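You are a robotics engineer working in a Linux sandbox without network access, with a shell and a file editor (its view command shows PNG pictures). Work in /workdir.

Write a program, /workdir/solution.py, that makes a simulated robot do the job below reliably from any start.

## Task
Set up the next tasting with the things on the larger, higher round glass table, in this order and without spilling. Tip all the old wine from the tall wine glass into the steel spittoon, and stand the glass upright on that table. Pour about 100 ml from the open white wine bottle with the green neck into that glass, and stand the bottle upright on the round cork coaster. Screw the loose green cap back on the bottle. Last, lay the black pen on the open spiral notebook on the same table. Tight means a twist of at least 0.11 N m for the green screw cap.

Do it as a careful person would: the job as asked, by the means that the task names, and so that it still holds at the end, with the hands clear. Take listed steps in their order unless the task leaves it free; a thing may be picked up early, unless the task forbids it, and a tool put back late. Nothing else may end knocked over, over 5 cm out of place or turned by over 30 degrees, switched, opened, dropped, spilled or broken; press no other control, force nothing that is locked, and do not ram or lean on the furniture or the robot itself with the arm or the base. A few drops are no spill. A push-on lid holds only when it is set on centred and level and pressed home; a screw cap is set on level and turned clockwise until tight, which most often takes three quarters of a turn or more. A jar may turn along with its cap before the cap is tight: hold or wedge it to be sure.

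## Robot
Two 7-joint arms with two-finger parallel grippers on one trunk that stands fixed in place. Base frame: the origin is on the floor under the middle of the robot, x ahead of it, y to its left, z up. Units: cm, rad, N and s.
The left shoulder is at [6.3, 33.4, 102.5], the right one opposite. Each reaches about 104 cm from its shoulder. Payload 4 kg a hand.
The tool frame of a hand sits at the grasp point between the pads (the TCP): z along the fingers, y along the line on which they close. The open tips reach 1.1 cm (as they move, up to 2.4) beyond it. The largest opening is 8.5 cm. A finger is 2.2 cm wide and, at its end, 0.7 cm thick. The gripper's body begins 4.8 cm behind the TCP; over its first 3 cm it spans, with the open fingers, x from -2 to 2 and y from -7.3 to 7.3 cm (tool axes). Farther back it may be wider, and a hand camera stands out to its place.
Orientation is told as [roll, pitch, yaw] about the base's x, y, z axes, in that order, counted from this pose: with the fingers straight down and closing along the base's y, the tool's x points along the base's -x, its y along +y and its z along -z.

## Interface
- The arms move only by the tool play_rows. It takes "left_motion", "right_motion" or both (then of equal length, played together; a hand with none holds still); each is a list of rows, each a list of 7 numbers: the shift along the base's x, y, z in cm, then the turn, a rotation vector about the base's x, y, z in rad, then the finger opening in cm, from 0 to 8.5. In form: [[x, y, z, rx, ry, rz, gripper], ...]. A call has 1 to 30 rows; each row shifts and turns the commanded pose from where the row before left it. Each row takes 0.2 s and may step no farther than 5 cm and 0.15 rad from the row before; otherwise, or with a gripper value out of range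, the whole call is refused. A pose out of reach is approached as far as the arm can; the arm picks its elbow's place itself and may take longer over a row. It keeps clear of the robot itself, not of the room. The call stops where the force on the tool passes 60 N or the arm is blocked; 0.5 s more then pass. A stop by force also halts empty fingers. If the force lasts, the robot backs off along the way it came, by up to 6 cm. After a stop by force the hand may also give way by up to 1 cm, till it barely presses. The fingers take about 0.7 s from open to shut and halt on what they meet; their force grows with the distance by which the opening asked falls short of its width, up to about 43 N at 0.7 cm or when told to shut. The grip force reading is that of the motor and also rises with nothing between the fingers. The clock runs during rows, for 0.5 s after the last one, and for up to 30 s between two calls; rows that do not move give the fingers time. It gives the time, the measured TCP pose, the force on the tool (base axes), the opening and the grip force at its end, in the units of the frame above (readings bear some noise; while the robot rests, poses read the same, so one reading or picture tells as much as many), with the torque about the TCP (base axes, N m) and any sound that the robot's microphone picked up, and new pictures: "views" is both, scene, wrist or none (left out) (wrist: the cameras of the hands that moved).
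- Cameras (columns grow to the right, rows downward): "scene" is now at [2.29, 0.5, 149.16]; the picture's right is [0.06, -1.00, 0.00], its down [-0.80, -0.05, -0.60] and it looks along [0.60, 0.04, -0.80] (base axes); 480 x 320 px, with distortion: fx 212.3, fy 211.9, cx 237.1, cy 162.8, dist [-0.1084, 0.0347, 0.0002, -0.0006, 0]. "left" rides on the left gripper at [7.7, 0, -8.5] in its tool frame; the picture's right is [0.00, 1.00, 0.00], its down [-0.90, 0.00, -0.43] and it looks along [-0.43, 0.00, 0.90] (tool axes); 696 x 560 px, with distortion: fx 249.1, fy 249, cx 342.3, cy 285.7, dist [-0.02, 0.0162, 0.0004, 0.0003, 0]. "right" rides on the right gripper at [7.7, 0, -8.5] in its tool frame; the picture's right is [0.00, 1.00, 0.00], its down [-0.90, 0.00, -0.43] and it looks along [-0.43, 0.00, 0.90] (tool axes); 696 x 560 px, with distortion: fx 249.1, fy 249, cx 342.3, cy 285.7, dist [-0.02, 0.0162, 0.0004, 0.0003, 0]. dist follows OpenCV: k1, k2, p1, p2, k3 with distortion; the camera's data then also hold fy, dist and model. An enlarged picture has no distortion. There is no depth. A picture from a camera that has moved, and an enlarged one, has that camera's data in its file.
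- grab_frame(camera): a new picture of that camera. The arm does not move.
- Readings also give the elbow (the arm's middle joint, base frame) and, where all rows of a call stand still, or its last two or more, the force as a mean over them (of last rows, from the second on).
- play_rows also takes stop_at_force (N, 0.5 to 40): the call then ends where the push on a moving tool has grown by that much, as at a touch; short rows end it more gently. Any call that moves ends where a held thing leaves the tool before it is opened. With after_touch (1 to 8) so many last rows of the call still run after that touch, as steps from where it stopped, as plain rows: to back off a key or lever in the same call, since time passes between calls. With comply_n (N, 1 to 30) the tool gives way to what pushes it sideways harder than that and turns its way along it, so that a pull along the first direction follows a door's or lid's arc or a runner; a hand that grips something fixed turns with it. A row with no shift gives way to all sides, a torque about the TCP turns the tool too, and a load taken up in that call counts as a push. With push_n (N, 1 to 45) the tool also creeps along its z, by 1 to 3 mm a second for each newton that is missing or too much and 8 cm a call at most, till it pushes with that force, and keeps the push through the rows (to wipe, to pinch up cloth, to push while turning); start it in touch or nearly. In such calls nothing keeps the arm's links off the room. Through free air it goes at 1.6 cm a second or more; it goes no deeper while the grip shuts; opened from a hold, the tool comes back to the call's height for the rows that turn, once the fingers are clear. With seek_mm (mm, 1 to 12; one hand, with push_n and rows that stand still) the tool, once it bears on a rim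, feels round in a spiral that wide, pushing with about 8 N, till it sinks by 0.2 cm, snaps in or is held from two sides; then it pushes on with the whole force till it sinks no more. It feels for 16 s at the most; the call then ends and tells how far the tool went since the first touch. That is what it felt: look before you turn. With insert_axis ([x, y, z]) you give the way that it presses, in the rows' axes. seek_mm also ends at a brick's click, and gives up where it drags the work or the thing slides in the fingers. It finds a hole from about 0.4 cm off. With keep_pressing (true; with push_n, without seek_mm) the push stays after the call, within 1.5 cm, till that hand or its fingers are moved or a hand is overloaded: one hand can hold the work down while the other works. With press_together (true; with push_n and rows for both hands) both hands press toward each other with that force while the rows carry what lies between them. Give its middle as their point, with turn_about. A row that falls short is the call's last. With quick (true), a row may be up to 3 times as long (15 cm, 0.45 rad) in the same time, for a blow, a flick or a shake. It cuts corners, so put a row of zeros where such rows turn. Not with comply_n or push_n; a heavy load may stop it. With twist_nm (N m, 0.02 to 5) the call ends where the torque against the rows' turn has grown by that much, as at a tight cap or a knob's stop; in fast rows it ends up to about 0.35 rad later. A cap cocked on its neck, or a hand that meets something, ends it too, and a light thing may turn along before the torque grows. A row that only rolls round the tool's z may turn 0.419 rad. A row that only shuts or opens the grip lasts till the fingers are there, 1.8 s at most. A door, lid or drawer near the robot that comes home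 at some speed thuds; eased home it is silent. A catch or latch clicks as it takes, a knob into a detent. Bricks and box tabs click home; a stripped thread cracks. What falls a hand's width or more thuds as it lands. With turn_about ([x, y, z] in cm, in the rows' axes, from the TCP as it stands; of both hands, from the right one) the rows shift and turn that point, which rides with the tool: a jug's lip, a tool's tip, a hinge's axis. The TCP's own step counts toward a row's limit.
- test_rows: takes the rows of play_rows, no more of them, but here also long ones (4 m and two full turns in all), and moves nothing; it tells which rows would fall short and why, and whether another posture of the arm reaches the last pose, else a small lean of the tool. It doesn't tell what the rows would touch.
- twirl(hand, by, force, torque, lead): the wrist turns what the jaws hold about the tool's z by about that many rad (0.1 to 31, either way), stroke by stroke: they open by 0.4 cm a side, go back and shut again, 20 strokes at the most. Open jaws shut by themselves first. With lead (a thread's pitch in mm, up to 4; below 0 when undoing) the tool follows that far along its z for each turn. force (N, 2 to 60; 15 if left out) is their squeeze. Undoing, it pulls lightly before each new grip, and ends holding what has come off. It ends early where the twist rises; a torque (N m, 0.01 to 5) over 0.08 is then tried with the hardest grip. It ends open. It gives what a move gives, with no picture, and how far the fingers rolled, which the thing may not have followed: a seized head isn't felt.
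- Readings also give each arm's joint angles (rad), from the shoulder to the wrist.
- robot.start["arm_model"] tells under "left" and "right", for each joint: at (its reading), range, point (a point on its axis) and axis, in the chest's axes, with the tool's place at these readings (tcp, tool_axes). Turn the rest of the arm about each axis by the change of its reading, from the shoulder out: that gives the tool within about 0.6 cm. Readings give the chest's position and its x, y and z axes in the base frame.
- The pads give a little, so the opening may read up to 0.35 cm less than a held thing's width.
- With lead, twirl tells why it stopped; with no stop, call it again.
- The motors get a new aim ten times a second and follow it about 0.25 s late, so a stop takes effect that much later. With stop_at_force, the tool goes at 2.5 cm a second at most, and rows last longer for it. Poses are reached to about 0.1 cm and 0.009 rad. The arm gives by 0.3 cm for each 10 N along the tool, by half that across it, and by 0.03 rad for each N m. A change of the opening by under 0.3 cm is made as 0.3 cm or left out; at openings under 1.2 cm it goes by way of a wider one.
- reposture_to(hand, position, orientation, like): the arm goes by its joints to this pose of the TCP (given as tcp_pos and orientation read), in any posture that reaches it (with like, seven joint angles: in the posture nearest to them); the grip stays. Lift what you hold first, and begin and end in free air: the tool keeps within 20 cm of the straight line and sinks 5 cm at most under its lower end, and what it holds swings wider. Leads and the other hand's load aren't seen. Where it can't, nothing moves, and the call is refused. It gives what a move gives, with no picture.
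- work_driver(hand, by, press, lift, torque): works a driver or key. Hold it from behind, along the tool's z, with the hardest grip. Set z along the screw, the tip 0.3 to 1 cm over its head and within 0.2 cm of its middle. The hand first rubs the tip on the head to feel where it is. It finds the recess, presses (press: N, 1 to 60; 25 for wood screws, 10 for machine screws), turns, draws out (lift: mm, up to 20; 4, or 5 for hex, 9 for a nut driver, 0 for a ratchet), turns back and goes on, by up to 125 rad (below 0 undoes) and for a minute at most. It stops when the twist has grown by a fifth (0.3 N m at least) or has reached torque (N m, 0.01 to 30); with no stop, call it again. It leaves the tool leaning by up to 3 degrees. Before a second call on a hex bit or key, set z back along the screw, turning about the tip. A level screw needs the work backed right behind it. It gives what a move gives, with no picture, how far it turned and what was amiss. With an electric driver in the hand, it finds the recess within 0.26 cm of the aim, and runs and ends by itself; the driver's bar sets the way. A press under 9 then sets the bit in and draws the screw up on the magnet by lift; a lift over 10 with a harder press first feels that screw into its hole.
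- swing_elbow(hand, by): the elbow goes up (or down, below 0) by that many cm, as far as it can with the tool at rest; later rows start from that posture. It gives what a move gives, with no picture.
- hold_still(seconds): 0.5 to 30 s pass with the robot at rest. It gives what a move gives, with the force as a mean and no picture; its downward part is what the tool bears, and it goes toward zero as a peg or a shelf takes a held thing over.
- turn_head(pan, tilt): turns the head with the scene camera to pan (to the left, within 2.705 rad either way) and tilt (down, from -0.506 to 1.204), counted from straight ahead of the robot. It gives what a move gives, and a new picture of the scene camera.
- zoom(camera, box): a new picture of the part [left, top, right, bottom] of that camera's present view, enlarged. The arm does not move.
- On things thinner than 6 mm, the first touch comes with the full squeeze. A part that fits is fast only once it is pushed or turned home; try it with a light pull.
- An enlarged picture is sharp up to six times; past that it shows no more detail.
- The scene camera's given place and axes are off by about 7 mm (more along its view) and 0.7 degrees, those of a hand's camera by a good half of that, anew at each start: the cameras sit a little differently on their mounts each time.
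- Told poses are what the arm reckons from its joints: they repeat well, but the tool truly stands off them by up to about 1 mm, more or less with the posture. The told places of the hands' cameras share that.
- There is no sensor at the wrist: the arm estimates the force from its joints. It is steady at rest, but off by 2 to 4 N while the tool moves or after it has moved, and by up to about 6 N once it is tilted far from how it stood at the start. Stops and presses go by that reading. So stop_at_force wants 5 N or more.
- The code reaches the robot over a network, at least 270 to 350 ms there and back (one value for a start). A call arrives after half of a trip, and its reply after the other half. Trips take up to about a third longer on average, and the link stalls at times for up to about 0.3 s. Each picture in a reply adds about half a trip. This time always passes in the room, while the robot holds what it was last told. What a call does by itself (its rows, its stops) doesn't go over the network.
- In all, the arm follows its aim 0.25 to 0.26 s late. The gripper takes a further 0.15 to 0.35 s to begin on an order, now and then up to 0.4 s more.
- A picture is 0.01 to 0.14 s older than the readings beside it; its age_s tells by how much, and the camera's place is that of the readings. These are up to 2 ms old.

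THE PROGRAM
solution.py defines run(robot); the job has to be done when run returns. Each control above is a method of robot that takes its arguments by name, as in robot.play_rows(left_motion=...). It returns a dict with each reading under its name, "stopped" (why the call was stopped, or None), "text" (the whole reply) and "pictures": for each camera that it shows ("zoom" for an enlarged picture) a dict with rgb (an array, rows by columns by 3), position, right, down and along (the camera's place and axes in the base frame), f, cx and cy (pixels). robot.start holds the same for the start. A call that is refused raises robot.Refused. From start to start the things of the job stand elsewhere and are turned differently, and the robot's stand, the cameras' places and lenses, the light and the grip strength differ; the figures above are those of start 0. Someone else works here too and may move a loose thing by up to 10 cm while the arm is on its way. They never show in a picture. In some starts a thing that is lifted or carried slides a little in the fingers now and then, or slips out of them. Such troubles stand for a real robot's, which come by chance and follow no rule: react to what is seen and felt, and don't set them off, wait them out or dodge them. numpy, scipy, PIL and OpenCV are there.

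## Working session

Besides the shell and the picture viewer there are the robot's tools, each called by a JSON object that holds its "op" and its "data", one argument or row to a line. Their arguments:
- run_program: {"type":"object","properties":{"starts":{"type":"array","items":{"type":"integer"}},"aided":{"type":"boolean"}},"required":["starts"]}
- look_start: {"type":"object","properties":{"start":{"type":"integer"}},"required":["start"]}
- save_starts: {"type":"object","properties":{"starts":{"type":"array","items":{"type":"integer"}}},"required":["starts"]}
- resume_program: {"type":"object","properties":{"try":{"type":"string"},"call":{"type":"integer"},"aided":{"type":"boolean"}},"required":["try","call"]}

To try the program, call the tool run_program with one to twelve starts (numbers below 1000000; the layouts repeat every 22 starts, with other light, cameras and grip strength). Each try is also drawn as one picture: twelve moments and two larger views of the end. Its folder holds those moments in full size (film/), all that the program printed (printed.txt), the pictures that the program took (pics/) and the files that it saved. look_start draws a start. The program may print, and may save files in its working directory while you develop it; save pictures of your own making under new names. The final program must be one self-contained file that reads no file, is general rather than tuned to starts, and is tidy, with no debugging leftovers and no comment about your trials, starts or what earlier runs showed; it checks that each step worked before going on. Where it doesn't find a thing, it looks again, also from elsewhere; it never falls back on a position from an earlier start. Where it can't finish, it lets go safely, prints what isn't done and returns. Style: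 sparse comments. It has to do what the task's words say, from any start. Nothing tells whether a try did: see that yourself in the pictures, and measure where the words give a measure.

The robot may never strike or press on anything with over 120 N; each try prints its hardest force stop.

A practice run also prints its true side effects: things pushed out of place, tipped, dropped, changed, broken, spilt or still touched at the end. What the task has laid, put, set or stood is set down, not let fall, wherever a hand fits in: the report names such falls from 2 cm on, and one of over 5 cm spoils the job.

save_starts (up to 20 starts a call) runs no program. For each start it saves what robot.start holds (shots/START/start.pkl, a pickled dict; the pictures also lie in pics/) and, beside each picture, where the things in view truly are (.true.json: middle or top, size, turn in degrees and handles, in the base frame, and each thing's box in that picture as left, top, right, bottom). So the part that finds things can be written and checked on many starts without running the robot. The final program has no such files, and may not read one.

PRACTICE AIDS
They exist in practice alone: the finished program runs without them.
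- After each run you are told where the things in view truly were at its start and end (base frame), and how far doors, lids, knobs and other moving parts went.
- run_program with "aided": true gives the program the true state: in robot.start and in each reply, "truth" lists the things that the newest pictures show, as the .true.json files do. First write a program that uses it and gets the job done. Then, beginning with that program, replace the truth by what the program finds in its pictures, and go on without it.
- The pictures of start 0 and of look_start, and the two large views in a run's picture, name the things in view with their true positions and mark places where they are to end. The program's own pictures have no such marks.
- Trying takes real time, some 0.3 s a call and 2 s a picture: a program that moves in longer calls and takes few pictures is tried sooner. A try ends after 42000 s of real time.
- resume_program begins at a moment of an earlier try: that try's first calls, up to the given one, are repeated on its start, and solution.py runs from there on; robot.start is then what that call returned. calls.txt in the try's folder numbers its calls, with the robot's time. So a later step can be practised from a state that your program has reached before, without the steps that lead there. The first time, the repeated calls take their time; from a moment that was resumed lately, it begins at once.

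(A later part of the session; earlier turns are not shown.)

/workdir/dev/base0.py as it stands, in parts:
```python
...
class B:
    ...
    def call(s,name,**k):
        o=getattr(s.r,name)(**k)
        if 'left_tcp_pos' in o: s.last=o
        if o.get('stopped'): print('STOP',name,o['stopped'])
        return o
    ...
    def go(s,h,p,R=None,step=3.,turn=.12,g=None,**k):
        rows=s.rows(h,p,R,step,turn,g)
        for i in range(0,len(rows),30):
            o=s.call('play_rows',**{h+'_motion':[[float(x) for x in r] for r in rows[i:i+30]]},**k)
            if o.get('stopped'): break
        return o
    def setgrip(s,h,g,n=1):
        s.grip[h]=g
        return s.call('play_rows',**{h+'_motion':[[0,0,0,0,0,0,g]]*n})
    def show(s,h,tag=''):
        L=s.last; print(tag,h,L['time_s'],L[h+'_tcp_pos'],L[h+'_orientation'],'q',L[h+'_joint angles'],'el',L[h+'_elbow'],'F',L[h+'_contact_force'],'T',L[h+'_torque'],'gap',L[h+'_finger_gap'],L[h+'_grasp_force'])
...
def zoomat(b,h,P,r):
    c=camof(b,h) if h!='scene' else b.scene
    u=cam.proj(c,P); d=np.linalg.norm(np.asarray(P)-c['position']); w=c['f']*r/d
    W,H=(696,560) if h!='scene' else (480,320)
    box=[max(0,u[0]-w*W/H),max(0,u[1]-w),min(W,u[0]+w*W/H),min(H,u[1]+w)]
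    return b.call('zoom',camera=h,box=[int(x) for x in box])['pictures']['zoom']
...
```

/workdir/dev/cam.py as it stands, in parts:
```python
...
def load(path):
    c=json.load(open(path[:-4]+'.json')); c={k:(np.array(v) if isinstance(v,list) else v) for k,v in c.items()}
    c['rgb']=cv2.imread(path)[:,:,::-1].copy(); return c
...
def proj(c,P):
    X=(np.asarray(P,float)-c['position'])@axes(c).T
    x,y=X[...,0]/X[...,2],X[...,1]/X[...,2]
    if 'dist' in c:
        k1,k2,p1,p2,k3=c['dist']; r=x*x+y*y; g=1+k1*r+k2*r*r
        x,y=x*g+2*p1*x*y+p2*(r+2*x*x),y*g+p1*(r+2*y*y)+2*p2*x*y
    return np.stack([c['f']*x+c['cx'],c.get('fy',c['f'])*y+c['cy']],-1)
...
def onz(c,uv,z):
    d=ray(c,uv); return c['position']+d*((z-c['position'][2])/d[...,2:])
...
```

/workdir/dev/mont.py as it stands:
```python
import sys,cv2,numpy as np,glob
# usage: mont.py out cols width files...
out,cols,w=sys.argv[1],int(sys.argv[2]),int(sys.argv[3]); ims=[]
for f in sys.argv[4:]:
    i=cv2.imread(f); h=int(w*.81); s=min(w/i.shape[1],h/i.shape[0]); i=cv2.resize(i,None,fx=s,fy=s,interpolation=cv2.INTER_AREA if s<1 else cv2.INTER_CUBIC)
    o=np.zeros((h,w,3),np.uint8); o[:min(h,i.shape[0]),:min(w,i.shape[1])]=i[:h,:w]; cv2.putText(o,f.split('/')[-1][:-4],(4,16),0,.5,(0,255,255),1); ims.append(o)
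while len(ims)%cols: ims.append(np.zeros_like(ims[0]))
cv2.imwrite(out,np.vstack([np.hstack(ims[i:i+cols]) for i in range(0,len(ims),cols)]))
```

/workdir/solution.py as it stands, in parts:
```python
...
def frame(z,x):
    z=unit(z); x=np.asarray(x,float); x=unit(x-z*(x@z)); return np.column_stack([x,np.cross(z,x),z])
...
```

{"op": "resume_program", "data": {
  "try": "runs/007_start0",
  "call": 167
}}

```text
start 0: the program ran to its end; ended at 352 s after 39 calls; force stops 0; side effects: white wine/cap is still touched; picture: runs/008_start0/film.png
truly, at the start (base frame, cm): wine glass middle [57.0, -22.0, 77.4], turned -90.0 degrees; steel spittoon middle [65.0, -14.0, 76.4], turned -90.0 degrees; high glass table top [65.0, -5.0, 66.0], turned -90.0 degrees; white wine bottle middle [52.7, 7.4, 81.7], turned 166.0 degrees; coaster middle [54.8, -5.5, 66.3], turned -167.0 degrees; open spiral notebook middle [82.9, 3.2, 66.6], turned -63.0 degrees
truly, at the end (base frame, cm): wine glass middle [49.0, -20.1, 77.4], turned -82.0 degrees; steel spittoon middle [67.0, -11.8, 76.4], turned -104.0 degrees; high glass table top [65.0, -5.0, 66.0], turned -90.0 degrees; white wine bottle middle [54.8, -5.5, 82.3], turned -164.0 degrees; coaster middle [54.8, -5.5, 66.3], turned -167.0 degrees; black ballpoint pen middle [74.8, -19.7, 66.6], turned 1.0 degrees; open spiral notebook middle [82.9, 3.2, 66.6], turned -63.0 degrees; green screw cap middle [54.8, -5.6, 98.9], turned -90.0 degrees
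truly, parts that move: open spiral notebook cover turns from 180 (shut) to 0 (open) degrees: 0 at the start, 0 to 0 on the way, 0 at the end
.6, 70.41, 107.59] F [-3.2, -1.2, -0.8] T [-0.01, -0.1, 0.59] gap 8.51 0.0
 left 300.1 [54.98, 17.03, 103.0] [0.004, -0.002, -3.138] q [0.311, 0.51, 0.0, 1.229, -0.005, 1.403, -0.312] el [25.71, 27.2, 139.22] F [0.0, -0.3, -1.5] T [0.09, -0.2, 0.18] gap 8.51 0.2
STOP play_rows stopped in row 13 (left hand): the force on the tool changed by as much as was asked; the commanded pose now lies on the row's line, as far along as the tool got
touch 5 left 313.5 [58.04, 14.04, 68.1] [0.0, 0.002, -3.138] q [0.347, 1.035, 0.002, 1.452, -0.002, 0.653, -0.349] el [40.22, 21.22, 123.99] F [-0.5, 0.2, -0.2] T [0.11, -0.19, 0.35] gap 5.04 0.7
STOP play_rows stopped in row 11 (left hand): the force on the tool changed by as much as was asked; the commanded pose now lies on the row's line, as far along as the tool got
touch 3.1 left 319.1 [57.97, 14.0, 68.34] [0.002, -0.005, 3.136] q [0.346, 1.031, -0.002, 1.445, -0.002, 0.668, -0.34] el [40.2, 21.3, 124.09] F [0.5, -0.2, 0.4] T [0.03, -0.18, 0.22] gap 3.11 0.0
STOP play_rows stopped in row 10 (left hand): the force on the tool changed by as much as was asked; the commanded pose now lies on the row's line, as far along as the tool got
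touch 1.1 left 324.7 [58.04, 13.97, 68.42] [0.0, 0.002, -3.138] q [0.349, 1.028, 0.002, 1.452, -0.003, 0.658, -0.349] el [40.0, 21.2, 124.21] F [-0.4, 1.8, 0.5] T [-0.12, -0.08, 0.16] gap 1.12 0.1
STOP play_rows stopped in row 11 (left hand): the force on the tool changed by as much as was asked; the commanded pose now lies on the row's line, as far along as the tool got
touch 0 left 330.5 [58.01, 13.99, 68.41] [0.001, 0.002, 3.136] q [0.347, 1.028, 0.0, 1.454, -0.002, 0.656, -0.342] el [40.11, 21.19, 124.2] F [-0.2, 0.3, 1.1] T [0.13, -0.09, 0.48] gap 0.0 31.1
cap left 339.9 [63.99, 6.5, 68.66] [0.0, 0.0, 3.136] q [0.433, 1.173, 0.014, 1.052, -0.017, 0.916, -0.412] el [41.39, 17.19, 118.79] F [0.4, 0.6, 1.3] T [-0.07, -0.04, 0.17] gap 3.16 42.9
 left 347.0 [54.74, -5.57, 101.49] [0.003, 0.0, 3.134] q [0.672, 0.817, 0.019, 0.716, -0.016, 1.606, -0.653] el [30.4, 14.31, 131.28] F [1.5, 1.6, -2.3] T [-0.08, 0.1, 0.08] gap 3.16 42.6
STOP play_rows stopped in row 8 (left hand): the force on the tool changed by as much as was asked; the commanded pose now lies on the row's line, as far along as the tool got
on left 350.6 [54.82, -5.53, 100.58] [0.003, -0.002, 3.136] q [0.67, 0.819, 0.017, 0.742, -0.017, 1.581, -0.653] el [30.39, 14.3, 131.23] F [0.2, 0.6, -0.7] T [0.01, -0.17, 0.22] gap 3.16 42.7
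```

```bash
cd /workdir/runs/008_start0; head -3 printed.txt | cut -c1-220; ls pics | grep png | tr '\n' ' '; python3 ../../dev/mont.py /workdir/dev/v/a.png 3 560 $(ls pics/*.png | tail -9); tail -5 calls.txt
```

```text
STOP play_rows stopped in row 8 (left hand): the force on the tool changed by as much as was asked; the commanded pose now lies on the row's line, as far along as the tool got
 left 286.0 [54.79, -5.48, 78.58] [-2.209, 1.567, 0.325] q [0.093, 1.709, -0.723, 2.025, 0.475, -1.738, 0.911] el [47.59, 29.8, 97.1] F [-5.3, -0.1, -4.0] T [-0.05, -0.1, 0.71] gap 7.08 42.6
 left 293.1 [47.95, 15.03, 100.0] [-1.37, 1.571, 0.81] q [-1.086, 1.463, -1.281, 2.466, 0.686, -0.496, 0.991] el [24.6, 70.41, 107.59] F [-3.2, -1.2, -0.8] T [-0.01, -0.1, 0.59] gap 8.51 0.0
211_left.png 212_right.png 213_zoom.png 231_left.png 235_left.png 238_left.png 239_zoom.png 241_zoom.png 242_zoom.png 202 347.4 s grab_frame
203 347.9 s zoom
204 350.6 s play_rows
205 350.9 s zoom
206 351.5 s zoom
```

View /workdir/dev/v/a.png

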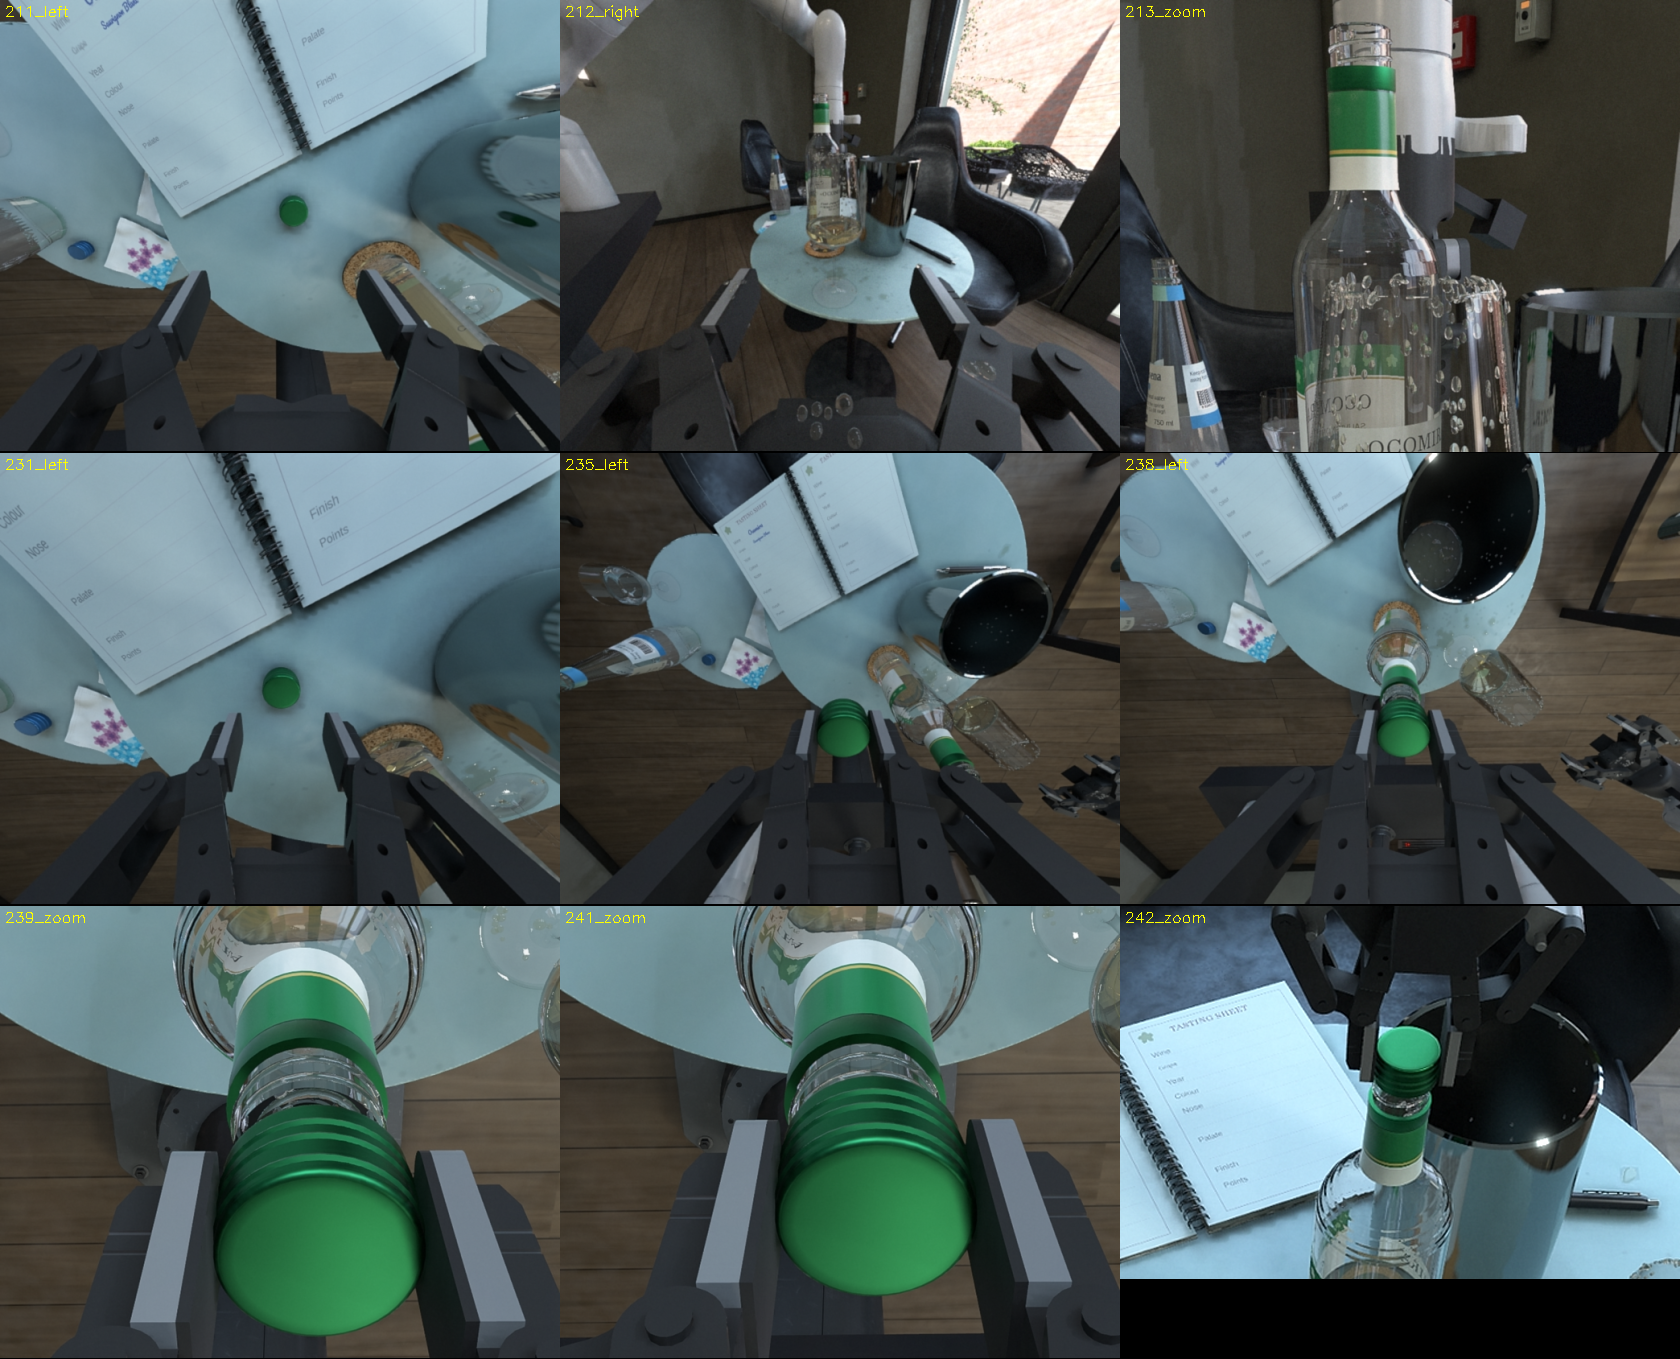

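```bash
cd /workdir
cat > dev/e5.py <<'E'
def extra(o):
    print('   ',o['stopped'],{k:v for k,v in o.items() if not k.startswith(('left_','right_','chest','head')) and k not in('text','pictures','truth','stopped')})
def run(robot):
    b=B(robot); b.grip['right']=8.5; b.grip['left']=0
    s0=pickle.load(open('/workdir/shots/0/start.pkl','rb')); robot.start=s0; b.scene=s0['pictures']['scene']
    o=b.go('left',[54.8,-5.5,98],step=.1,stop_at_force=10); b.show('left','on')
    o=b.call('play_rows',left_motion=[[0,0,0,0,0,0,0]]*5,push_n=10); b.show('left','push'); extra(o)
    zoomat(b,'scene',[54.8,-5.5,97],6)
    o=b.call('play_rows',left_motion=[[0,0,0,0,0,0,0]]*5,push_n=10,seek_mm=4); b.show('left','seek'); extra(o)
    zoomat(b,'scene',[54.8,-5.5,97],6)
    for i in range(6):
        o=b.call('play_rows',left_motion=[[0,0,0,0,0,-.15,0]]*4,push_n=8); b.show('left','turn'); extra(o)
    o=zoomat(b,'scene',[54.8,-5.5,97],6)
    o=b.call('twirl',hand='left',by=6.,force=20,torque=.15,lead=3); b.show('left','twirl'); extra(o)
    o=zoomat(b,'scene',[54.8,-5.5,97],6)
    b.go('left',[54.8,-5.5,106]); zoomat(b,'scene',[54.8,-5.5,97],6)
E
cat dev/base0.py dev/e5.py > solution.py
```

```text
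(no output)
```

{"op": "resume_program", "data": {
  "try": "runs/008_start0",
  "call": 203
}}

```text
start 0: the program ran to its end; ended at 427 s after 16 calls; force stops 0; side effects: none; picture: runs/009_start0/film.png
truly, at the start (base frame, cm): wine glass middle [57.0, -22.0, 77.4], turned -90.0 degrees; steel spittoon middle [65.0, -14.0, 76.4], turned -90.0 degrees; high glass table top [65.0, -5.0, 66.0], turned -90.0 degrees; white wine bottle middle [52.7, 7.4, 81.7], turned 166.0 degrees; coaster middle [54.8, -5.5, 66.3], turned -167.0 degrees; open spiral notebook middle [82.9, 3.2, 66.6], turned -63.0 degrees
truly, at the end (base frame, cm): wine glass middle [49.0, -20.0, 77.4], turned -82.0 degrees; steel spittoon middle [67.0, -11.8, 76.4], turned -104.0 degrees; white wine bottle middle [54.8, -5.6, 82.3], turned -4.0 degrees; coaster middle [54.7, -5.5, 66.3], turned -171.0 degrees; black ballpoint pen middle [74.8, -19.7, 66.6], turned 1.0 degrees; open spiral notebook middle [82.9, 3.2, 66.6], turned -63.0 degrees; green screw cap middle [54.8, -5.6, 97.4], turned 83.0 degrees
truly, parts that move: open spiral notebook cover turns from 180 (shut) to 0 (open) degrees: 0 at the start, 0 to 0 on the way, 0 at the end
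31.3] F [-0.8, 1.0, 10.0] T [-0.13, -0.24, 0.09] gap 3.16 42.4
    None {'time_s': 357.4, "left joints allow a turn about the tool's z of": [4.014, -2.618]}
seek left 375.1 [54.77, -5.55, 99.53] [-0.002, 0.005, 3.14] q [0.674, 0.815, 0.012, 0.782, -0.003, 1.541, -0.663] el [30.29, 14.3, 131.3] F [1.6, -1.6, 7.2] T [0.55, -0.15, 0.34] gap 3.16 43.0
    None {'time_s': 375.1, "left joints allow a turn about the tool's z of": [4.014, -2.618], 'the left tool went since the first touch': [-0.1, 0.04, -0.03]}
turn left 377.4 [54.77, -5.56, 99.49] [-0.007, 0.005, 2.539] q [0.634, 0.82, -0.105, 0.782, 0.084, 1.539, -0.105] el [31.11, 15.32, 131.22] F [1.7, 0.2, 5.7] T [0.27, -0.01, 0.02] gap 3.16 43.1
    None {'time_s': 377.4, "left joints allow a turn about the tool's z of": [3.491, -3.142]}
turn left 379.2 [54.82, -5.56, 99.44] [-0.009, 0.002, 1.944] q [0.592, 0.827, -0.222, 0.782, 0.169, 1.539, 0.45] el [31.91, 16.3, 131.11] F [0.5, 1.0, 7.5] T [-0.14, -0.38, 0.19] gap 3.16 42.8
    None {'time_s': 379.2, "left joints allow a turn about the tool's z of": [2.793, -3.84]}
turn left 381.0 [54.78, -5.64, 99.43] [-0.012, -0.004, 1.34] q [0.553, 0.834, -0.337, 0.787, 0.257, 1.539, 1.011] el [32.71, 17.21, 130.9] F [-0.4, 1.0, 7.3] T [-0.16, -0.36, 0.28] gap 3.16 42.9
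    None {'time_s': 381.0, "left joints allow a turn about the tool's z of": [2.269, -4.363]}
turn left 382.9 [54.78, -5.66, 99.39] [-0.014, -0.003, 0.74] q [0.511, 0.846, -0.452, 0.792, 0.339, 1.543, 1.573] el [33.59, 18.18, 130.58] F [0.6, -0.2, 9.2] T [-0.1, -0.23, 0.24] gap 3.16 42.8
    None {'time_s': 382.9, "left joints allow a turn about the tool's z of": [1.571, -5.061]}
turn left 384.7 [54.74, -5.69, 99.33] [-0.007, -0.007, 0.143] q [0.48, 0.869, -0.562, 0.782, 0.421, 1.564, 2.135] el [34.6, 18.8, 129.91] F [1.4, -0.7, 7.4] T [-0.13, -0.13, 0.07] gap 3.16 42.6
    None {'time_s': 384.7, "left joints allow a turn about the tool's z of": [1.047, -5.585]}
turn left 386.5 [54.74, -5.68, 99.29] [-0.005, -0.007, -0.457] q [0.449, 0.89, -0.67, 0.778, 0.503, 1.583, 2.698] el [35.5, 19.49, 129.28] F [1.3, -1.5, 8.9] T [0.37, -0.25, 0.19] gap 3.16 43.0
    None {'time_s': 386.5, "left joints allow a turn about the tool's z of": [0.349, -6.283]}
twirl left 424.2 [54.73, -5.55, 99.08] [-0.005, -0.009, -0.176] q [0.464, 0.873, -0.599, 0.794, 0.449, 1.56, 2.44] el [34.89, 19.19, 129.82] F [-2.0, -0.1, -0.9] T [0.09, -0.35, 0.12] gap 4.76 0.1
    None {'time_s': 424.2, 'fingers rolled': 6.004, 'strokes': 3}
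```

```bash
cd /workdir/runs/009_start0; head -3 printed.txt | cut -c1-260; python3 ../../dev/mont.py /workdir/dev/v/a.png 3 480 $(ls pics/*.png | tail -5); tail -17 calls.txt
```

```text
STOP play_rows stopped in row 28 (left hand): the force on the tool changed by as much as was asked; the commanded pose now lies on the row's line, as far along as the tool got
on left 355.5 [54.85, -5.6, 99.59] [0.0, 0.004, 3.14] q [0.672, 0.819, 0.01, 0.773, -0.005, 1.546, -0.661] el [30.4, 14.29, 131.19] F [-0.2, 1.2, -2.6] T [-0.12, -0.16, 0.03] gap 3.16 42.8
push left 357.4 [54.85, -5.58, 99.57] [0.007, 0.004, 3.138] q [0.667, 0.815, 0.007, 0.784, -0.009, 1.536, -0.66] el [30.39, 14.5, 131.3] F [-0.8, 1.0, 10.0] T [-0.13, -0.24, 0.09] gap 3.16 42.4
203 348.9 s zoom
204 355.5 s play_rows
205 357.4 s play_rows
206 357.8 s zoom
207 375.1 s play_rows
208 375.5 s zoom
209 377.4 s play_rows
210 379.2 s play_rows
211 381.0 s play_rows
212 382.9 s play_rows
213 384.7 s play_rows
214 386.5 s play_rows
215 386.9 s zoom
216 424.2 s twirl
217 424.6 s zoom
218 426.3 s play_rows
219 426.7 s zoom
```

View /workdir/dev/v/a.png

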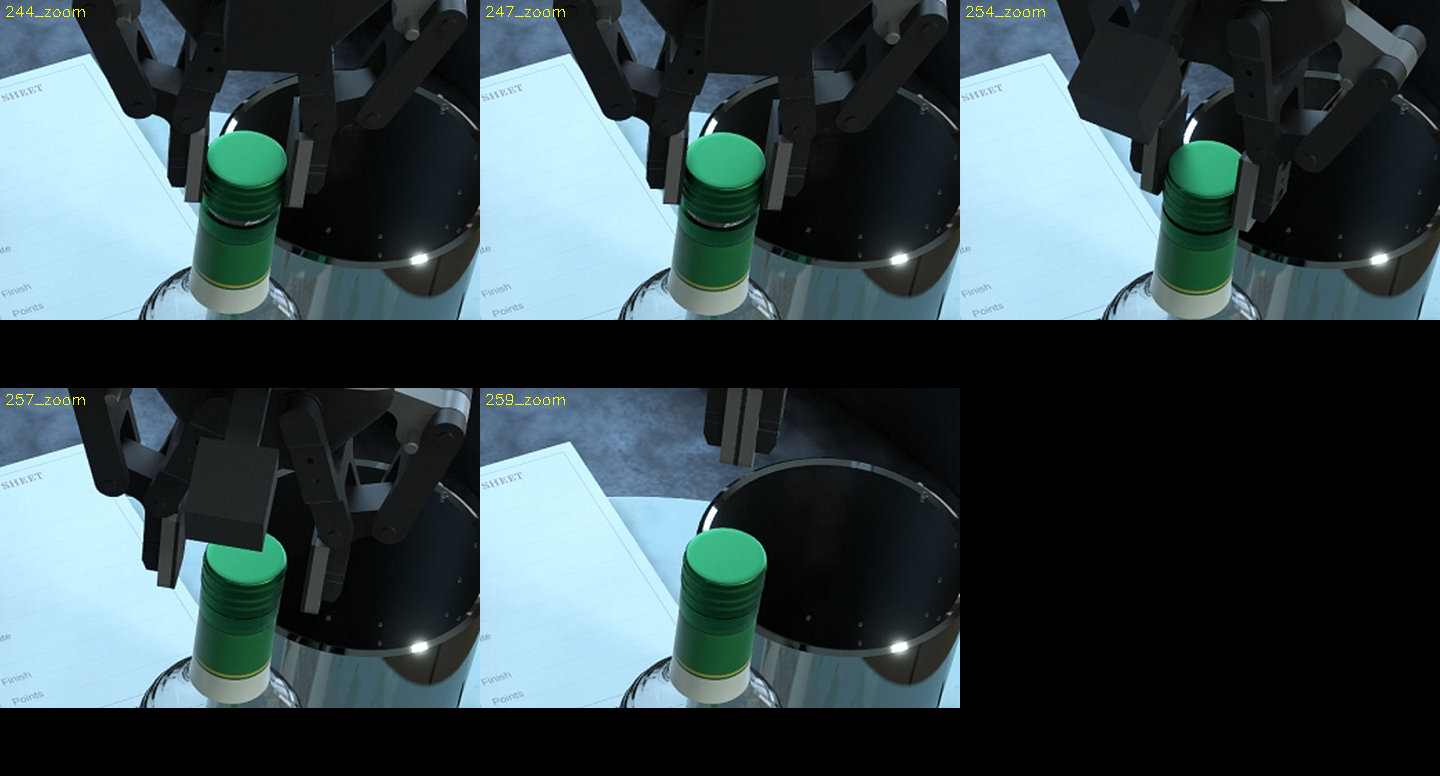

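```bash
cd /workdir
cat > dev/e6.py <<'E'
def run(robot):
    b=B(robot); b.grip['right']=8.5; b.grip['left']=4.8
    def turn(a,n,**k):
        return b.call('play_rows',left_motion=[[0,0,0,0,0,a,b.grip['left']]]*n,**k)
    turn(.3,15)
    T=[turn(-.05,3)['left_torque'][2] for i in range(10)]; print('free',np.mean(T),T)
    for push in (3,15,30,42):
        turn(.3,5); b.setgrip('left',0)
        T=[];F=[]
        for i in range(10):
            o=turn(-.05,3,push_n=push); T.append(o['left_torque'][2]); F.append(o['left_contact_force'][2])
            for k in o:
                if 'sound' in k or 'hear' in k: print(k,o[k])
        print(push,np.mean(T),T,np.mean(F),b.last['left_tcp_pos'])
        b.setgrip('left',4.8); b.go('left',[54.8,-5.6,99.1])
        print([t for t in b.call('grab_frame',camera='scene')['truth'] if t['name'] in('coaster','white wine bottle','green screw cap')])
E
cat dev/base0.py dev/e6.py > solution.py
```

```text
(no output)
```

{"op": "resume_program", "data": {
  "try": "runs/009_start0",
  "call": 217,
  "aided": true
}}

```text
start 0: the program ran to its end; ended at 539 s after 71 calls; force stops 0; side effects: none; picture: runs/010_start0/film.png
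truly, at the start (base frame, cm): wine glass middle [57.0, -22.0, 77.4], turned -90.0 degrees; steel spittoon middle [65.0, -14.0, 76.4], turned -90.0 degrees; high glass table top [65.0, -5.0, 66.0], turned -90.0 degrees; white wine bottle middle [52.7, 7.4, 81.7], turned 166.0 degrees; coaster middle [54.8, -5.5, 66.3], turned -167.0 degrees; open spiral notebook middle [82.9, 3.2, 66.6], turned -63.0 degrees
truly, at the end (base frame, cm): wine glass middle [49.0, -20.0, 77.4], turned -82.0 degrees; steel spittoon middle [67.0, -11.8, 76.4], turned -104.0 degrees; high glass table top [65.0, -5.0, 66.0], turned -90.0 degrees; white wine bottle middle [54.3, -5.5, 82.3], turned 107.0 degrees; coaster middle [55.0, -5.7, 66.3], turned 160.0 degrees; black ballpoint pen middle [74.8, -19.7, 66.6], turned 1.0 degrees; open spiral notebook middle [83.0, 3.2, 66.6], turned -63.0 degrees; green screw cap middle [54.3, -5.5, 97.4], turned -179.0 degrees; open spiral notebook cover middle [75.9, 17.3, 66.2], turned to 0.0 degrees (shut 180.0, open 0.0)
truly, parts that move: open spiral notebook cover turns from 180 (shut) to 0 (open) degrees: 0 at the start, 0 to 0 on the way, 0 at the end
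free 0.13 [0.19, 0.05, 0.14, 0.17, 0.15, 0.14, 0.15, 0.26, 0.03, 0.02]
3 0.16999999999999998 [0.21, 0.18, 0.07, 0.14, 0.15, 0.01, 0.31, 0.2, 0.26, 0.17] 2.7700000000000005 [54.73, -5.6, 99.09]
[{'name': 'white wine bottle', 'centre': [54.7, -5.5, 82.3], 'size': [7.2, 7.2, 31.4], 'yaw': -82.0, 'tilt': 0, 'foot_top_z': [66.6, 98.0]}, {'name': 'coaster', 'centre': [54.8, -5.6, 66.3], 'size': [10.0, 10.0, 0.6], 'yaw': -175.0, 'tilt': 0, 'foot_top_z': [66.0, 66.6]}, {'name': 'green screw cap', 'centre': [54.7, -5.5, 97.4], 'size': [3.2, 3.1, 1.8], 'yaw': -1.0, 'tilt': 0, 'foot_top_z': [96.5, 98.3]}]
15 0.371 [0.22, 0.23, 0.39, 0.46, 0.28, 0.46, 0.5, 0.33, 0.51, 0.33] 15.01 [54.87, -5.67, 98.92]
[{'name': 'white wine bottle', 'centre': [55.0, -5.8, 82.3], 'size': [7.2, 7.2, 31.4], 'yaw': -158.0, 'tilt': 0, 'foot_top_z': [66.6, 98.0]}, {'name': 'coaster', 'centre': [54.8, -5.6, 66.3], 'size': [10.0, 10.0, 0.6], 'yaw': 179.0, 'tilt': 0, 'foot_top_z': [66.0, 66.6]}, {'name': 'green screw cap', 'centre': [55.0, -5.8, 97.4], 'size': [3.2, 3.1, 1.8], 'yaw': -84.0, 'tilt': 0, 'foot_top_z': [96.5, 98.3]}]
30 0.394 [0.37, 0.5, 0.47, 0.43, 0.48, 0.28, 0.34, 0.45, 0.34, 0.28] 25.459999999999997 [55.01, -5.66, 94.89]
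[{'name': 'white wine bottle', 'centre': [54.9, -5.7, 82.3], 'size': [7.2, 7.2, 31.4], 'yaw': 171.0, 'tilt': 0, 'foot_top_z': [66.6, 98.0]}, {'name': 'coaster', 'centre': [54.8, -5.7, 66.3], 'size': [10.0, 10.0, 0.6], 'yaw': 173.0, 'tilt': 0, 'foot_top_z': [66.0, 66.6]}, {'name': 'green screw cap', 'centre': [54.9, -5.7, 97.4], 'size': [3.2, 3.1, 1.8], 'yaw': -115.0, 'tilt': 0, 'foot_top_z': [96.5, 98.3]}]
42 0.49399999999999994 [0.27, 0.44, 0.5, 0.58, 0.78, 0.5, 0.5, 0.48, 0.33, 0.56] 36.68999999999999 [54.62, -5.57, 94.68]
[{'name': 'white wine bottle', 'centre': [54.3, -5.5, 82.3], 'size': [7.2, 7.2, 31.4], 'yaw': 107.0, 'tilt': 0, 'foot_top_z': [66.6, 98.0]}, {'name': 'coaster', 'centre': [55.0, -5.7, 66.3], 'size': [10.0, 10.0, 0.6], 'yaw': 160.0, 'tilt': 0, 'foot_top_z': [66.0, 66.6]}, {'name': 'green screw cap', 'centre': [54.3, -5.5, 97.4], 'size': [3.2, 3.1, 1.8], 'yaw': -179.0, 'tilt': 0, 'foot_top_z': [96.5, 98.3]}]
```

```bash
cd /workdir
mkdir -p dev/src; cat > dev/src/10_head.py <<'E'
"""Sets up a wine tasting: empty the glass, pour 100 ml, cap the bottle, lay down the pen.

Lengths are in cm, poses are 4 x 4 matrices in the base frame.
"""
from collections import namedtuple
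from itertools import product

import cv2
import numpy as np
from scipy.optimize import least_squares
from scipy.spatial.transform import Rotation

HANDS = ('left', 'right')
UP = np.array([0., 0., 1.])
TOOL_ZERO = np.diag([-1., 1., -1.])
OPEN = 8.5

TABLE_Z, TABLE_R = 66.0, 27.1
COASTER_R, COASTER_H = 5.0, 0.6
CAP_R, CAP_H = 1.58, 1.8
GLASS_H, FOOT_R, RIM_R = 22.9, 4.15, 2.8
BOTTLE_H, BOTTLE_R, NECK_R, MOUTH_R = 31.4, 3.6, 1.5, 1.35
SLEEVE = (26.5, 30.1)
SPITTOON_H, SPITTOON_R = 20.8, 6.35
PEN_LENGTH, PEN_R = 14.0, 0.55
BOOK_SIZE, PAGE_H = (31.0, 21.0), 0.8

# Upright things as stacked cylinders: radius, bottom, top.
SHAPES = {
    'glass': [(FOOT_R, 0, .5), (.7, .5, 9.5), (2.4, 9.5, 10.7), (4.3, 10.7, 15), (3.9, 15, 19), (3.4, 19, GLASS_H)],
    'bottle': [(BOTTLE_R, 0, 22.5), (3.1, 22.5, 24), (2.2, 24, 25.3), (1.6, 25.3, BOTTLE_H + .3)],
    'spittoon': [(5.2 + .2 * (i + 1), 3.5 * i, 3.5 * (i + 1)) for i in range(6)],
    'cap': [(CAP_R, 0, CAP_H)],
    'coaster': [(COASTER_R, 0, COASTER_H)],
}
# Inside of the wine glass: height, radius.
BOWL = np.array([(9.6, 0), (9.75, .7), (10.5, 1.9), (11.3, 3.2), (11.9, 3.85), (12.6, 4.15), (13.2, 4.17),
                 (14, 4.1), (GLASS_H, 2.7)])
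# Cylinders to keep out of (x, y, radius, bottom, top): the robot's stand, and the furniture round the table.
STAND = [(0, 0, 8, 0, 160), (-983.5, 0, 1000, 0, 74.5)]
FURNITURE = [(-6, 52, 5.5, 0, 87), (7, 53, 5, 0, 73), (1038, 0, 1000, 0, 115), (0, -1078, 1000, 0, 95)]


class Trouble(Exception):
    """A step went wrong in a way that another attempt may mend."""


class GiveUp(Exception):
    """The job cannot be finished."""


# ---------------------------------------------------------------- geometry

def unit(v):
    v = np.asarray(v, float)
    return v / np.linalg.norm(v, axis=-1, keepdims=True)


def heading(degrees):
    a = np.radians(degrees)
    return np.stack([np.cos(a), np.sin(a), 0 * a], -1)


def bearing(v):
    return float(np.degrees(np.arctan2(v[1], v[0])))


def at(xy, z):
    return np.array([xy[0], xy[1], z], float)


def apart(a, b):
    return float(np.hypot(a[0] - b[0], a[1] - b[1]))


def turn(axis, degrees):
    return Rotation.from_rotvec(unit(axis) * np.radians(degrees)).as_matrix()


def pose(position, axes=np.eye(3)):
    m = np.eye(4)
    m[:3, :3], m[:3, 3] = axes, position
    return m


def shifted(m, by):
    return pose(m[:3, 3] + by, m[:3, :3])


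def carry(m, points):
    return np.asarray(points) @ m[:3, :3].T + m[:3, 3]


def axes_along(z, x):
    z = unit(z)
    x = unit(x - z * (x @ z))
    return np.column_stack([x, np.cross(z, x), z])


def level_hand(yaw):
    """Fingers level and pointing along yaw, camera on top."""
    return axes_along(heading(yaw), UP)


def hanging_hand(yaw):
    """Fingers down, camera on the side of yaw."""
    return axes_along(-UP, heading(yaw))


def euler(axes):
    m = axes @ TOOL_ZERO
    yaw = np.arctan2(m[1, 0], m[0, 0])
    m = turn(UP, -np.degrees(yaw)) @ m
    return [float(np.arctan2(-m[1, 2], m[1, 1])), float(np.arctan2(-m[2, 0], m[0, 0])), float(yaw)]


def difference(a, b):
    return b[:3, 3] - a[:3, 3], Rotation.from_matrix(b[:3, :3] @ a[:3, :3].T).as_rotvec()


def trace(keys, step=2.0, swing=0.12):
    """Evenly spaced poses along straight legs between the key poses."""
    out = [keys[0][None]]
    for a, b in zip(keys, keys[1:]):
        shift, spin = difference(a, b)
        n = int(np.ceil(max(np.linalg.norm(shift) / step, np.linalg.norm(spin) / swing, 1)))
        t = np.arange(1, n + 1)[:, None] / n
        leg = np.tile(a, (n, 1, 1))
        leg[:, :3, 3] += t * shift
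        leg[:, :3, :3] = Rotation.from_rotvec(t * spin).as_matrix() @ a[:3, :3]
        out.append(leg)
    return np.concatenate(out)


def fingertip(gap):
    return 2.42 - 1.32 * (gap / OPEN) ** 2.7


def hand_balls(gap):
    """Gripper, cameras and wrist as balls (x, y, z, radius) in the tool frame."""
    tip, y, bend = fingertip(gap), gap / 2, .67 - .8 * gap / OPEN
    pivot = np.array([y + 2.5, tip - 5.1])
    knuckle = np.array([3.06 + 3.18 * np.cos(bend), -8.3 + 3.18 * np.sin(bend)])
    balls = [(0, 0, -10, 3.9), (0, 0, -13.5, 4.1), (0, 0, -17, 4.3), (0, 0, -21, 4.3), (0, 0, -25, 4.5),
             (0, 0, -30, 5.4), (8.2, 0, -9.6, 2.9), (5, 0, -11, 1.6), (6.3, 0, -17, 2.1)]
    for s in (-1, 1):
        balls += [(x, s * (y + .35), tip - z, .5) for x in (-.65, .65) for z in (.5, 1.6)]
        balls += [(0, s * (y + .9), tip - 3.1, 1.15), (0, s * 1.6, -7.6, 2.3), (6.3, s * 2.9, -17, 2)]
        balls += [(x, s * (y + .8), tip - 5, 1.1) for x in (-.9, .9)]
        balls += [(0, s * p[0], p[1], 1.35) for p in (pivot, (pivot + knuckle) / 2, knuckle)]
    return np.array(balls, float)


def shape_balls(name):
    """A thing as balls in its own frame, whose origin is the middle of its foot."""
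    def ring(r, z, size, n):
        return [(*(r * heading(a))[:2], z, size) for a in np.arange(n) * 360 / n]
    if name == 'glass':
        balls = ring(FOOT_R - .3, .3, .4, 14) + ring(RIM_R - .3, GLASS_H - .4, .45, 12) + ring(2.8, 12.7, 1.55, 10)
        balls += [(0, 0, 14.5, 4.1), (0, 0, 17, 3.7), (0, 0, 19.5, 3.3), (0, 0, 10.5, 1.3)]
    elif name == 'bottle':
        balls = ring(2.7, .9, 1, 8) + [(0, 0, z, 3.65) for z in np.arange(3.6, 22, 2.2)]
        balls += [(0, 0, 24, 2.1)] + [(0, 0, z, 1.55) for z in (26, 27.3, 28.6, 29.9)] + ring(.9, 31, .5, 6)
    elif name == 'spittoon':
        balls = ring(4.2, 1, 1.1, 12) + ring(5.4, 19.9, 1.1, 14) + [(0, 0, z, 5.2 + z / 18) for z in (5.5, 9, 12, 14.5)]
    elif name == 'pen':
        balls = [(x, 0, PEN_R, .7) for x in np.linspace(-6.5, 6.5, 10)]
    else:
        balls = [(0, 0, CAP_H / 2, CAP_R)]
    return np.array(balls, float)


def place_balls(poses, balls):
    centres = np.einsum('...ij,bj->...bi', poses[..., :3, :3], balls[:, :3]) + poses[..., None, :3, 3]
    return np.concatenate([centres, np.broadcast_to(balls[:, 3:], centres.shape[:-1] + (1,))], -1)


def to_cylinders(balls, cylinders):
    """Least gap between the balls on the last axis but one and upright cylinders."""
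    if not len(cylinders):
        return np.full(balls.shape[:-2], 99.)
    x, y, z, size = (balls[..., i, None].astype(np.float32) for i in range(4))
    cx, cy, r, bottom, top = np.asarray(cylinders, np.float32).T
    out, over = np.sqrt((x - cx) ** 2 + (y - cy) ** 2) - r, np.maximum(bottom - z, z - top)
    outside = np.sqrt(np.maximum(out, 0) ** 2 + np.maximum(over, 0) ** 2)
    return (outside + np.minimum(np.maximum(out, over), 0) - size).min((-1, -2))


def to_balls(balls, others):
    a, b = balls[..., :3], others[:, :3]
    squares = (a * a).sum(-1)[..., None] + (b * b).sum(-1) - 2 * a @ b.T
    return (np.sqrt(np.maximum(squares, 0)) - balls[..., 3:] - others[:, 3]).min((-1, -2))


class Linkage:
    """An arm's kinematics, for many postures at once."""

    def __init__(self, model, chest):
        self.zero = np.array(model['at'])
        self.low, self.high = np.array(model['range']).T
        self.points, self.axes = carry(chest, model['point']), unit(model['axis']) @ chest[:3, :3].T
        self.tool = chest @ pose(model['tcp'], Rotation.from_matrix(np.transpose(model['tool_axes'])).as_matrix())
        self.cross = np.array([np.cross(np.eye(3), a) for a in self.axes])

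    def forward(self, q):
        """Tool poses, and a point on each joint's axis with that axis."""
        d = (q - self.zero)[..., None, None]
        turns = np.eye(3) + np.sin(d) * self.cross + (1 - np.cos(d)) * (self.cross @ self.cross)
        rot, shift = np.tile(np.eye(3), (len(q), 1, 1)), np.zeros((len(q), 3))
        points, axes = np.empty((len(q), 7, 3)), np.empty((len(q), 7, 3))
        for i in range(7):
            points[:, i], axes[:, i] = rot @ self.points[i] + shift, rot @ self.axes[i]
            rot = rot @ turns[:, i]
            shift = points[:, i] - rot @ self.points[i]
        tool = np.tile(np.eye(4), (len(q), 1, 1))
        tool[:, :3, :3], tool[:, :3, 3] = rot @ self.tool[:3, :3], rot @ self.tool[:3, 3] + shift
        return tool, points, axes

    def approach(self, q, goals):
        """One least-motion step toward the goals, as the arm takes it; also the error before it, in m and rad."""
        tool, points, axes = self.forward(q)
        jac = np.concatenate([np.cross(axes, tool[:, None, :3, 3] - points) / 100, axes], 2)
        spin = Rotation.from_matrix(goals[:, :3, :3] @ tool[:, :3, :3].transpose(0, 2, 1)).as_rotvec()
        error = np.concatenate([(goals[:, :3, 3] - tool[:, :3, 3]) / 100, spin], 1)
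        free = np.ones_like(q)
        for _ in range(2):
            part = jac * free[..., None]
            dq = (part @ np.linalg.solve(part.transpose(0, 2, 1) @ part + 2e-5 * np.eye(6), error[..., None]))[..., 0]
            stuck = (q <= self.low) & (dq < 0) | (q >= self.high) & (dq > 0)
            if not stuck.any():
                break
            free[stuck] = 0
        dq *= np.minimum(1, .3 / np.abs(dq).max(1, keepdims=True).clip(1e-9))
        return np.clip(q + dq, self.low, self.high), np.linalg.norm(error, axis=1)

    def follow(self, q, paths):
        """Postures along each path, and the error left at each pose."""
        n = max(len(p) for p in paths)
        goals = np.array([p[np.minimum(np.arange(n), len(p) - 1)] for p in paths])
        q = np.tile(q, (len(paths), 1))
        postures, errors = np.empty((len(paths), n, 7)), np.empty((len(paths), n))
        for k in range(n):
            for _ in range(3):
                q, errors[:, k] = self.approach(q, goals[:, k])
            postures[:, k] = q
        return postures, errors

    def limb_balls(self, q):
        points = self.forward(q)[1]
        shoulder, elbow, wrist = points[:, 1], points[:, 3], points[:, 5]
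        centres = [shoulder + t * (elbow - shoulder) for t in np.linspace(0, 1, 7)]
        centres += [elbow + t * (wrist - elbow) for t in np.linspace(.2, .8, 4)]
        centres = np.stack(centres, 1)
        return np.concatenate([centres, np.full(centres.shape[:2] + (1,), 5.4)], 2)
E
cat > dev/build.sh <<'E'
#!/bin/bash
# usage: build.sh [extra files appended]
cd /workdir; python3 - "$@" <<'P'
import glob,sys
parts=[open(f).read().strip('\n') for f in sorted(glob.glob('dev/src/*.py'))]
open('dev/sol.py','w').write('\n\n\n'.join(parts)+'\n')
parts+=[open(f).read().strip('\n') for f in sys.argv[1:]]
open('solution.py','w').write('\n\n\n'.join(parts)+'\n')
P
E
chmod +x dev/build.sh; dev/build.sh; cd dev; cat > t1.py <<'E'
from sol import *
import pickle,time,cam
np.set_printoptions(precision=2,suppress=True,linewidth=160)
s=pickle.load(open('../shots/0/start.pkl','rb'))
L={h:Linkage(s['arm_model'][h],pose(s['chest position'])) for h in HANDS}
def P(p,e): return pose(p,Rotation.from_euler('xyz',e).as_matrix()@TOOL_ZERO)
import re
for run,h in (('006','right'),):
    rec=[]
    for l in open(f'../runs/{run}_start0/printed.txt'):
        m=re.match(r'(\w*) (\w+) [\d.]+ (\[.*?\]) (\[.*?\]) q (\[.*?\])',l)
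        if m and m[2]==h: rec.append((m[1],P(eval(m[3]),eval(m[4])),np.array(eval(m[5]))))
    rec=rec[1:]; q=rec[0][2]
    for a,b in zip(rec,rec[1:]):
        t=time.time(); qs,e=L[h].follow(q,[trace([a[1],b[1]])]); q=qs[0,-1]
        print(b[0],q-b[2],e.max().round(4),round(time.time()-t,3))
# left: place -> retreat
q=np.array([0.093, 1.709, -0.723, 2.025, 0.475, -1.738, 0.911]); a=pose([54.8,-5.5,78.6],level_hand(-35))
qs,e=L['left'].follow(q,[trace([a,shifted(a,-8*heading(-35)),pose([48,15,100],level_hand(-55))])]); print(qs[0,-1],'vs [-1.086, 1.463, -1.281, 2.466, 0.686, -0.496, 0.991]')
qs,e=L['left'].follow(np.array(s['left_joint angles']),[trace([pose(s['left_tcp_pos'],TOOL_ZERO),pose([34,40,118],TOOL_ZERO)])]); print(qs[0,-1],e.max(),'vs [1.23, -0.272, 1.112, 1.51, 0.244, 1.751, 3.054]')
def draw(f,m,q,h,gap):
    c=cam.load(f); im=(255*(c['rgb'][:,:,::-1]/255.)**.6).astype(np.uint8).copy()
    B=np.vstack([place_balls(m,hand_balls(gap)),L[h].limb_balls(np.array([q]))[0]])
    for b in B:
        d=(b[:3]-c['position'])@c['along']
        if d>3: u=cam.proj(c,b[:3]); cv2.circle(im,(int(u[0]),int(u[1])),int(c['f']*b[3]/d),(0,0,255),1)
    return cv2.resize(im,(696,562))
a=draw('../runs/006_start0/pics/016_zoom.png',pose([47.97,-32.71,71.97],level_hand(50)),[-0.853, 1.59, -0.038, 1.871, 1.709, -1.489, 0.311],'right',8.5)
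b=draw('../runs/008_start0/pics/213_zoom.png',pose([64,8,80],hanging_hand(0)),[0.43,1.0,0,1.05,0,1.0,-.4],'left',8.5)
c=draw('../runs/009_start0/pics/244_zoom.png',pose([54.85,-5.58,99.57],hanging_hand(0)),[0.667, 0.815, 0.007, 0.784, -0.009, 1.536, -0.66],'left',3.16)
cv2.imwrite('v/a.png',np.hstack([a,b,c]))
sc=cam.load('../shots/0/pics/000_scene.png'); print('desk',cam.onz(sc,[[393,91],[440,200],[479,235]],75))
E
python3 t1.py
```

```text
down [ 0.   -0.    0.01  0.   -0.   -0.   -0.  ] 0.0 0.014
in [ 0.01 -0.    0.01  0.   -0.01 -0.02 -0.  ] 0.0 0.007
closed [ 0.01 -0.    0.01  0.   -0.01 -0.02 -0.  ] 0.0 0.002
lift [ 0.    0.    0.01  0.   -0.   -0.01 -0.  ] 0.0 0.002
still [ 0.   -0.    0.    0.   -0.   -0.01 -0.  ] 0.0 0.002
up [ 0.01 -0.    0.01 -0.   -0.   -0.01 -0.  ] 0.0 0.008
over [ 0.  0.  0.  0. -0. -0. -0.] 0.0 0.007
tilt30 [ 0. -0.  0. -0.  0. -0. -0.] 0.0 0.005
tilt50 [ 0.   -0.    0.01 -0.    0.   -0.   -0.01] 0.0 0.003
tilt60 [ 0.   -0.    0.01  0.    0.   -0.01 -0.01] 0.0 0.002
tilt70 [ 0.   -0.01  0.01 -0.    0.   -0.   -0.01] 0.0 0.002
tilt80 [ 0.   -0.01  0.01 -0.    0.   -0.   -0.01] 0.0 0.002
tilt90 [ 0.   -0.01  0.01  0.    0.01 -0.01 -0.01] 0.0 0.002
tilt100 [-0.   -0.    0.   -0.    0.01  0.   -0.01] 0.0 0.002
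tilt110 [ 0.   -0.01  0.01 -0.    0.01 -0.   -0.01] 0.0 0.002
tilt120 [ 0.   -0.01  0.01  0.    0.01 -0.   -0.01] 0.0 0.002
tilt135 [ 0.   -0.01  0.01 -0.    0.01  0.   -0.02] 0.0 0.003
[-1.05  1.37 -1.19  2.47  0.85 -0.59  0.8 ] vs [-1.086, 1.463, -1.281, 2.466, 0.686, -0.496, 0.991]
[ 1.23 -0.27  1.11  1.51  0.25  1.75  3.05] 0.016631454008274003 vs [1.23, -0.272, 1.112, 1.51, 0.244, 1.751, 3.054]
desk [[122.34 -92.31  75.  ]
 [ 44.18 -81.38  75.  ]
 [ 30.14 -88.37  75.  ]]
```

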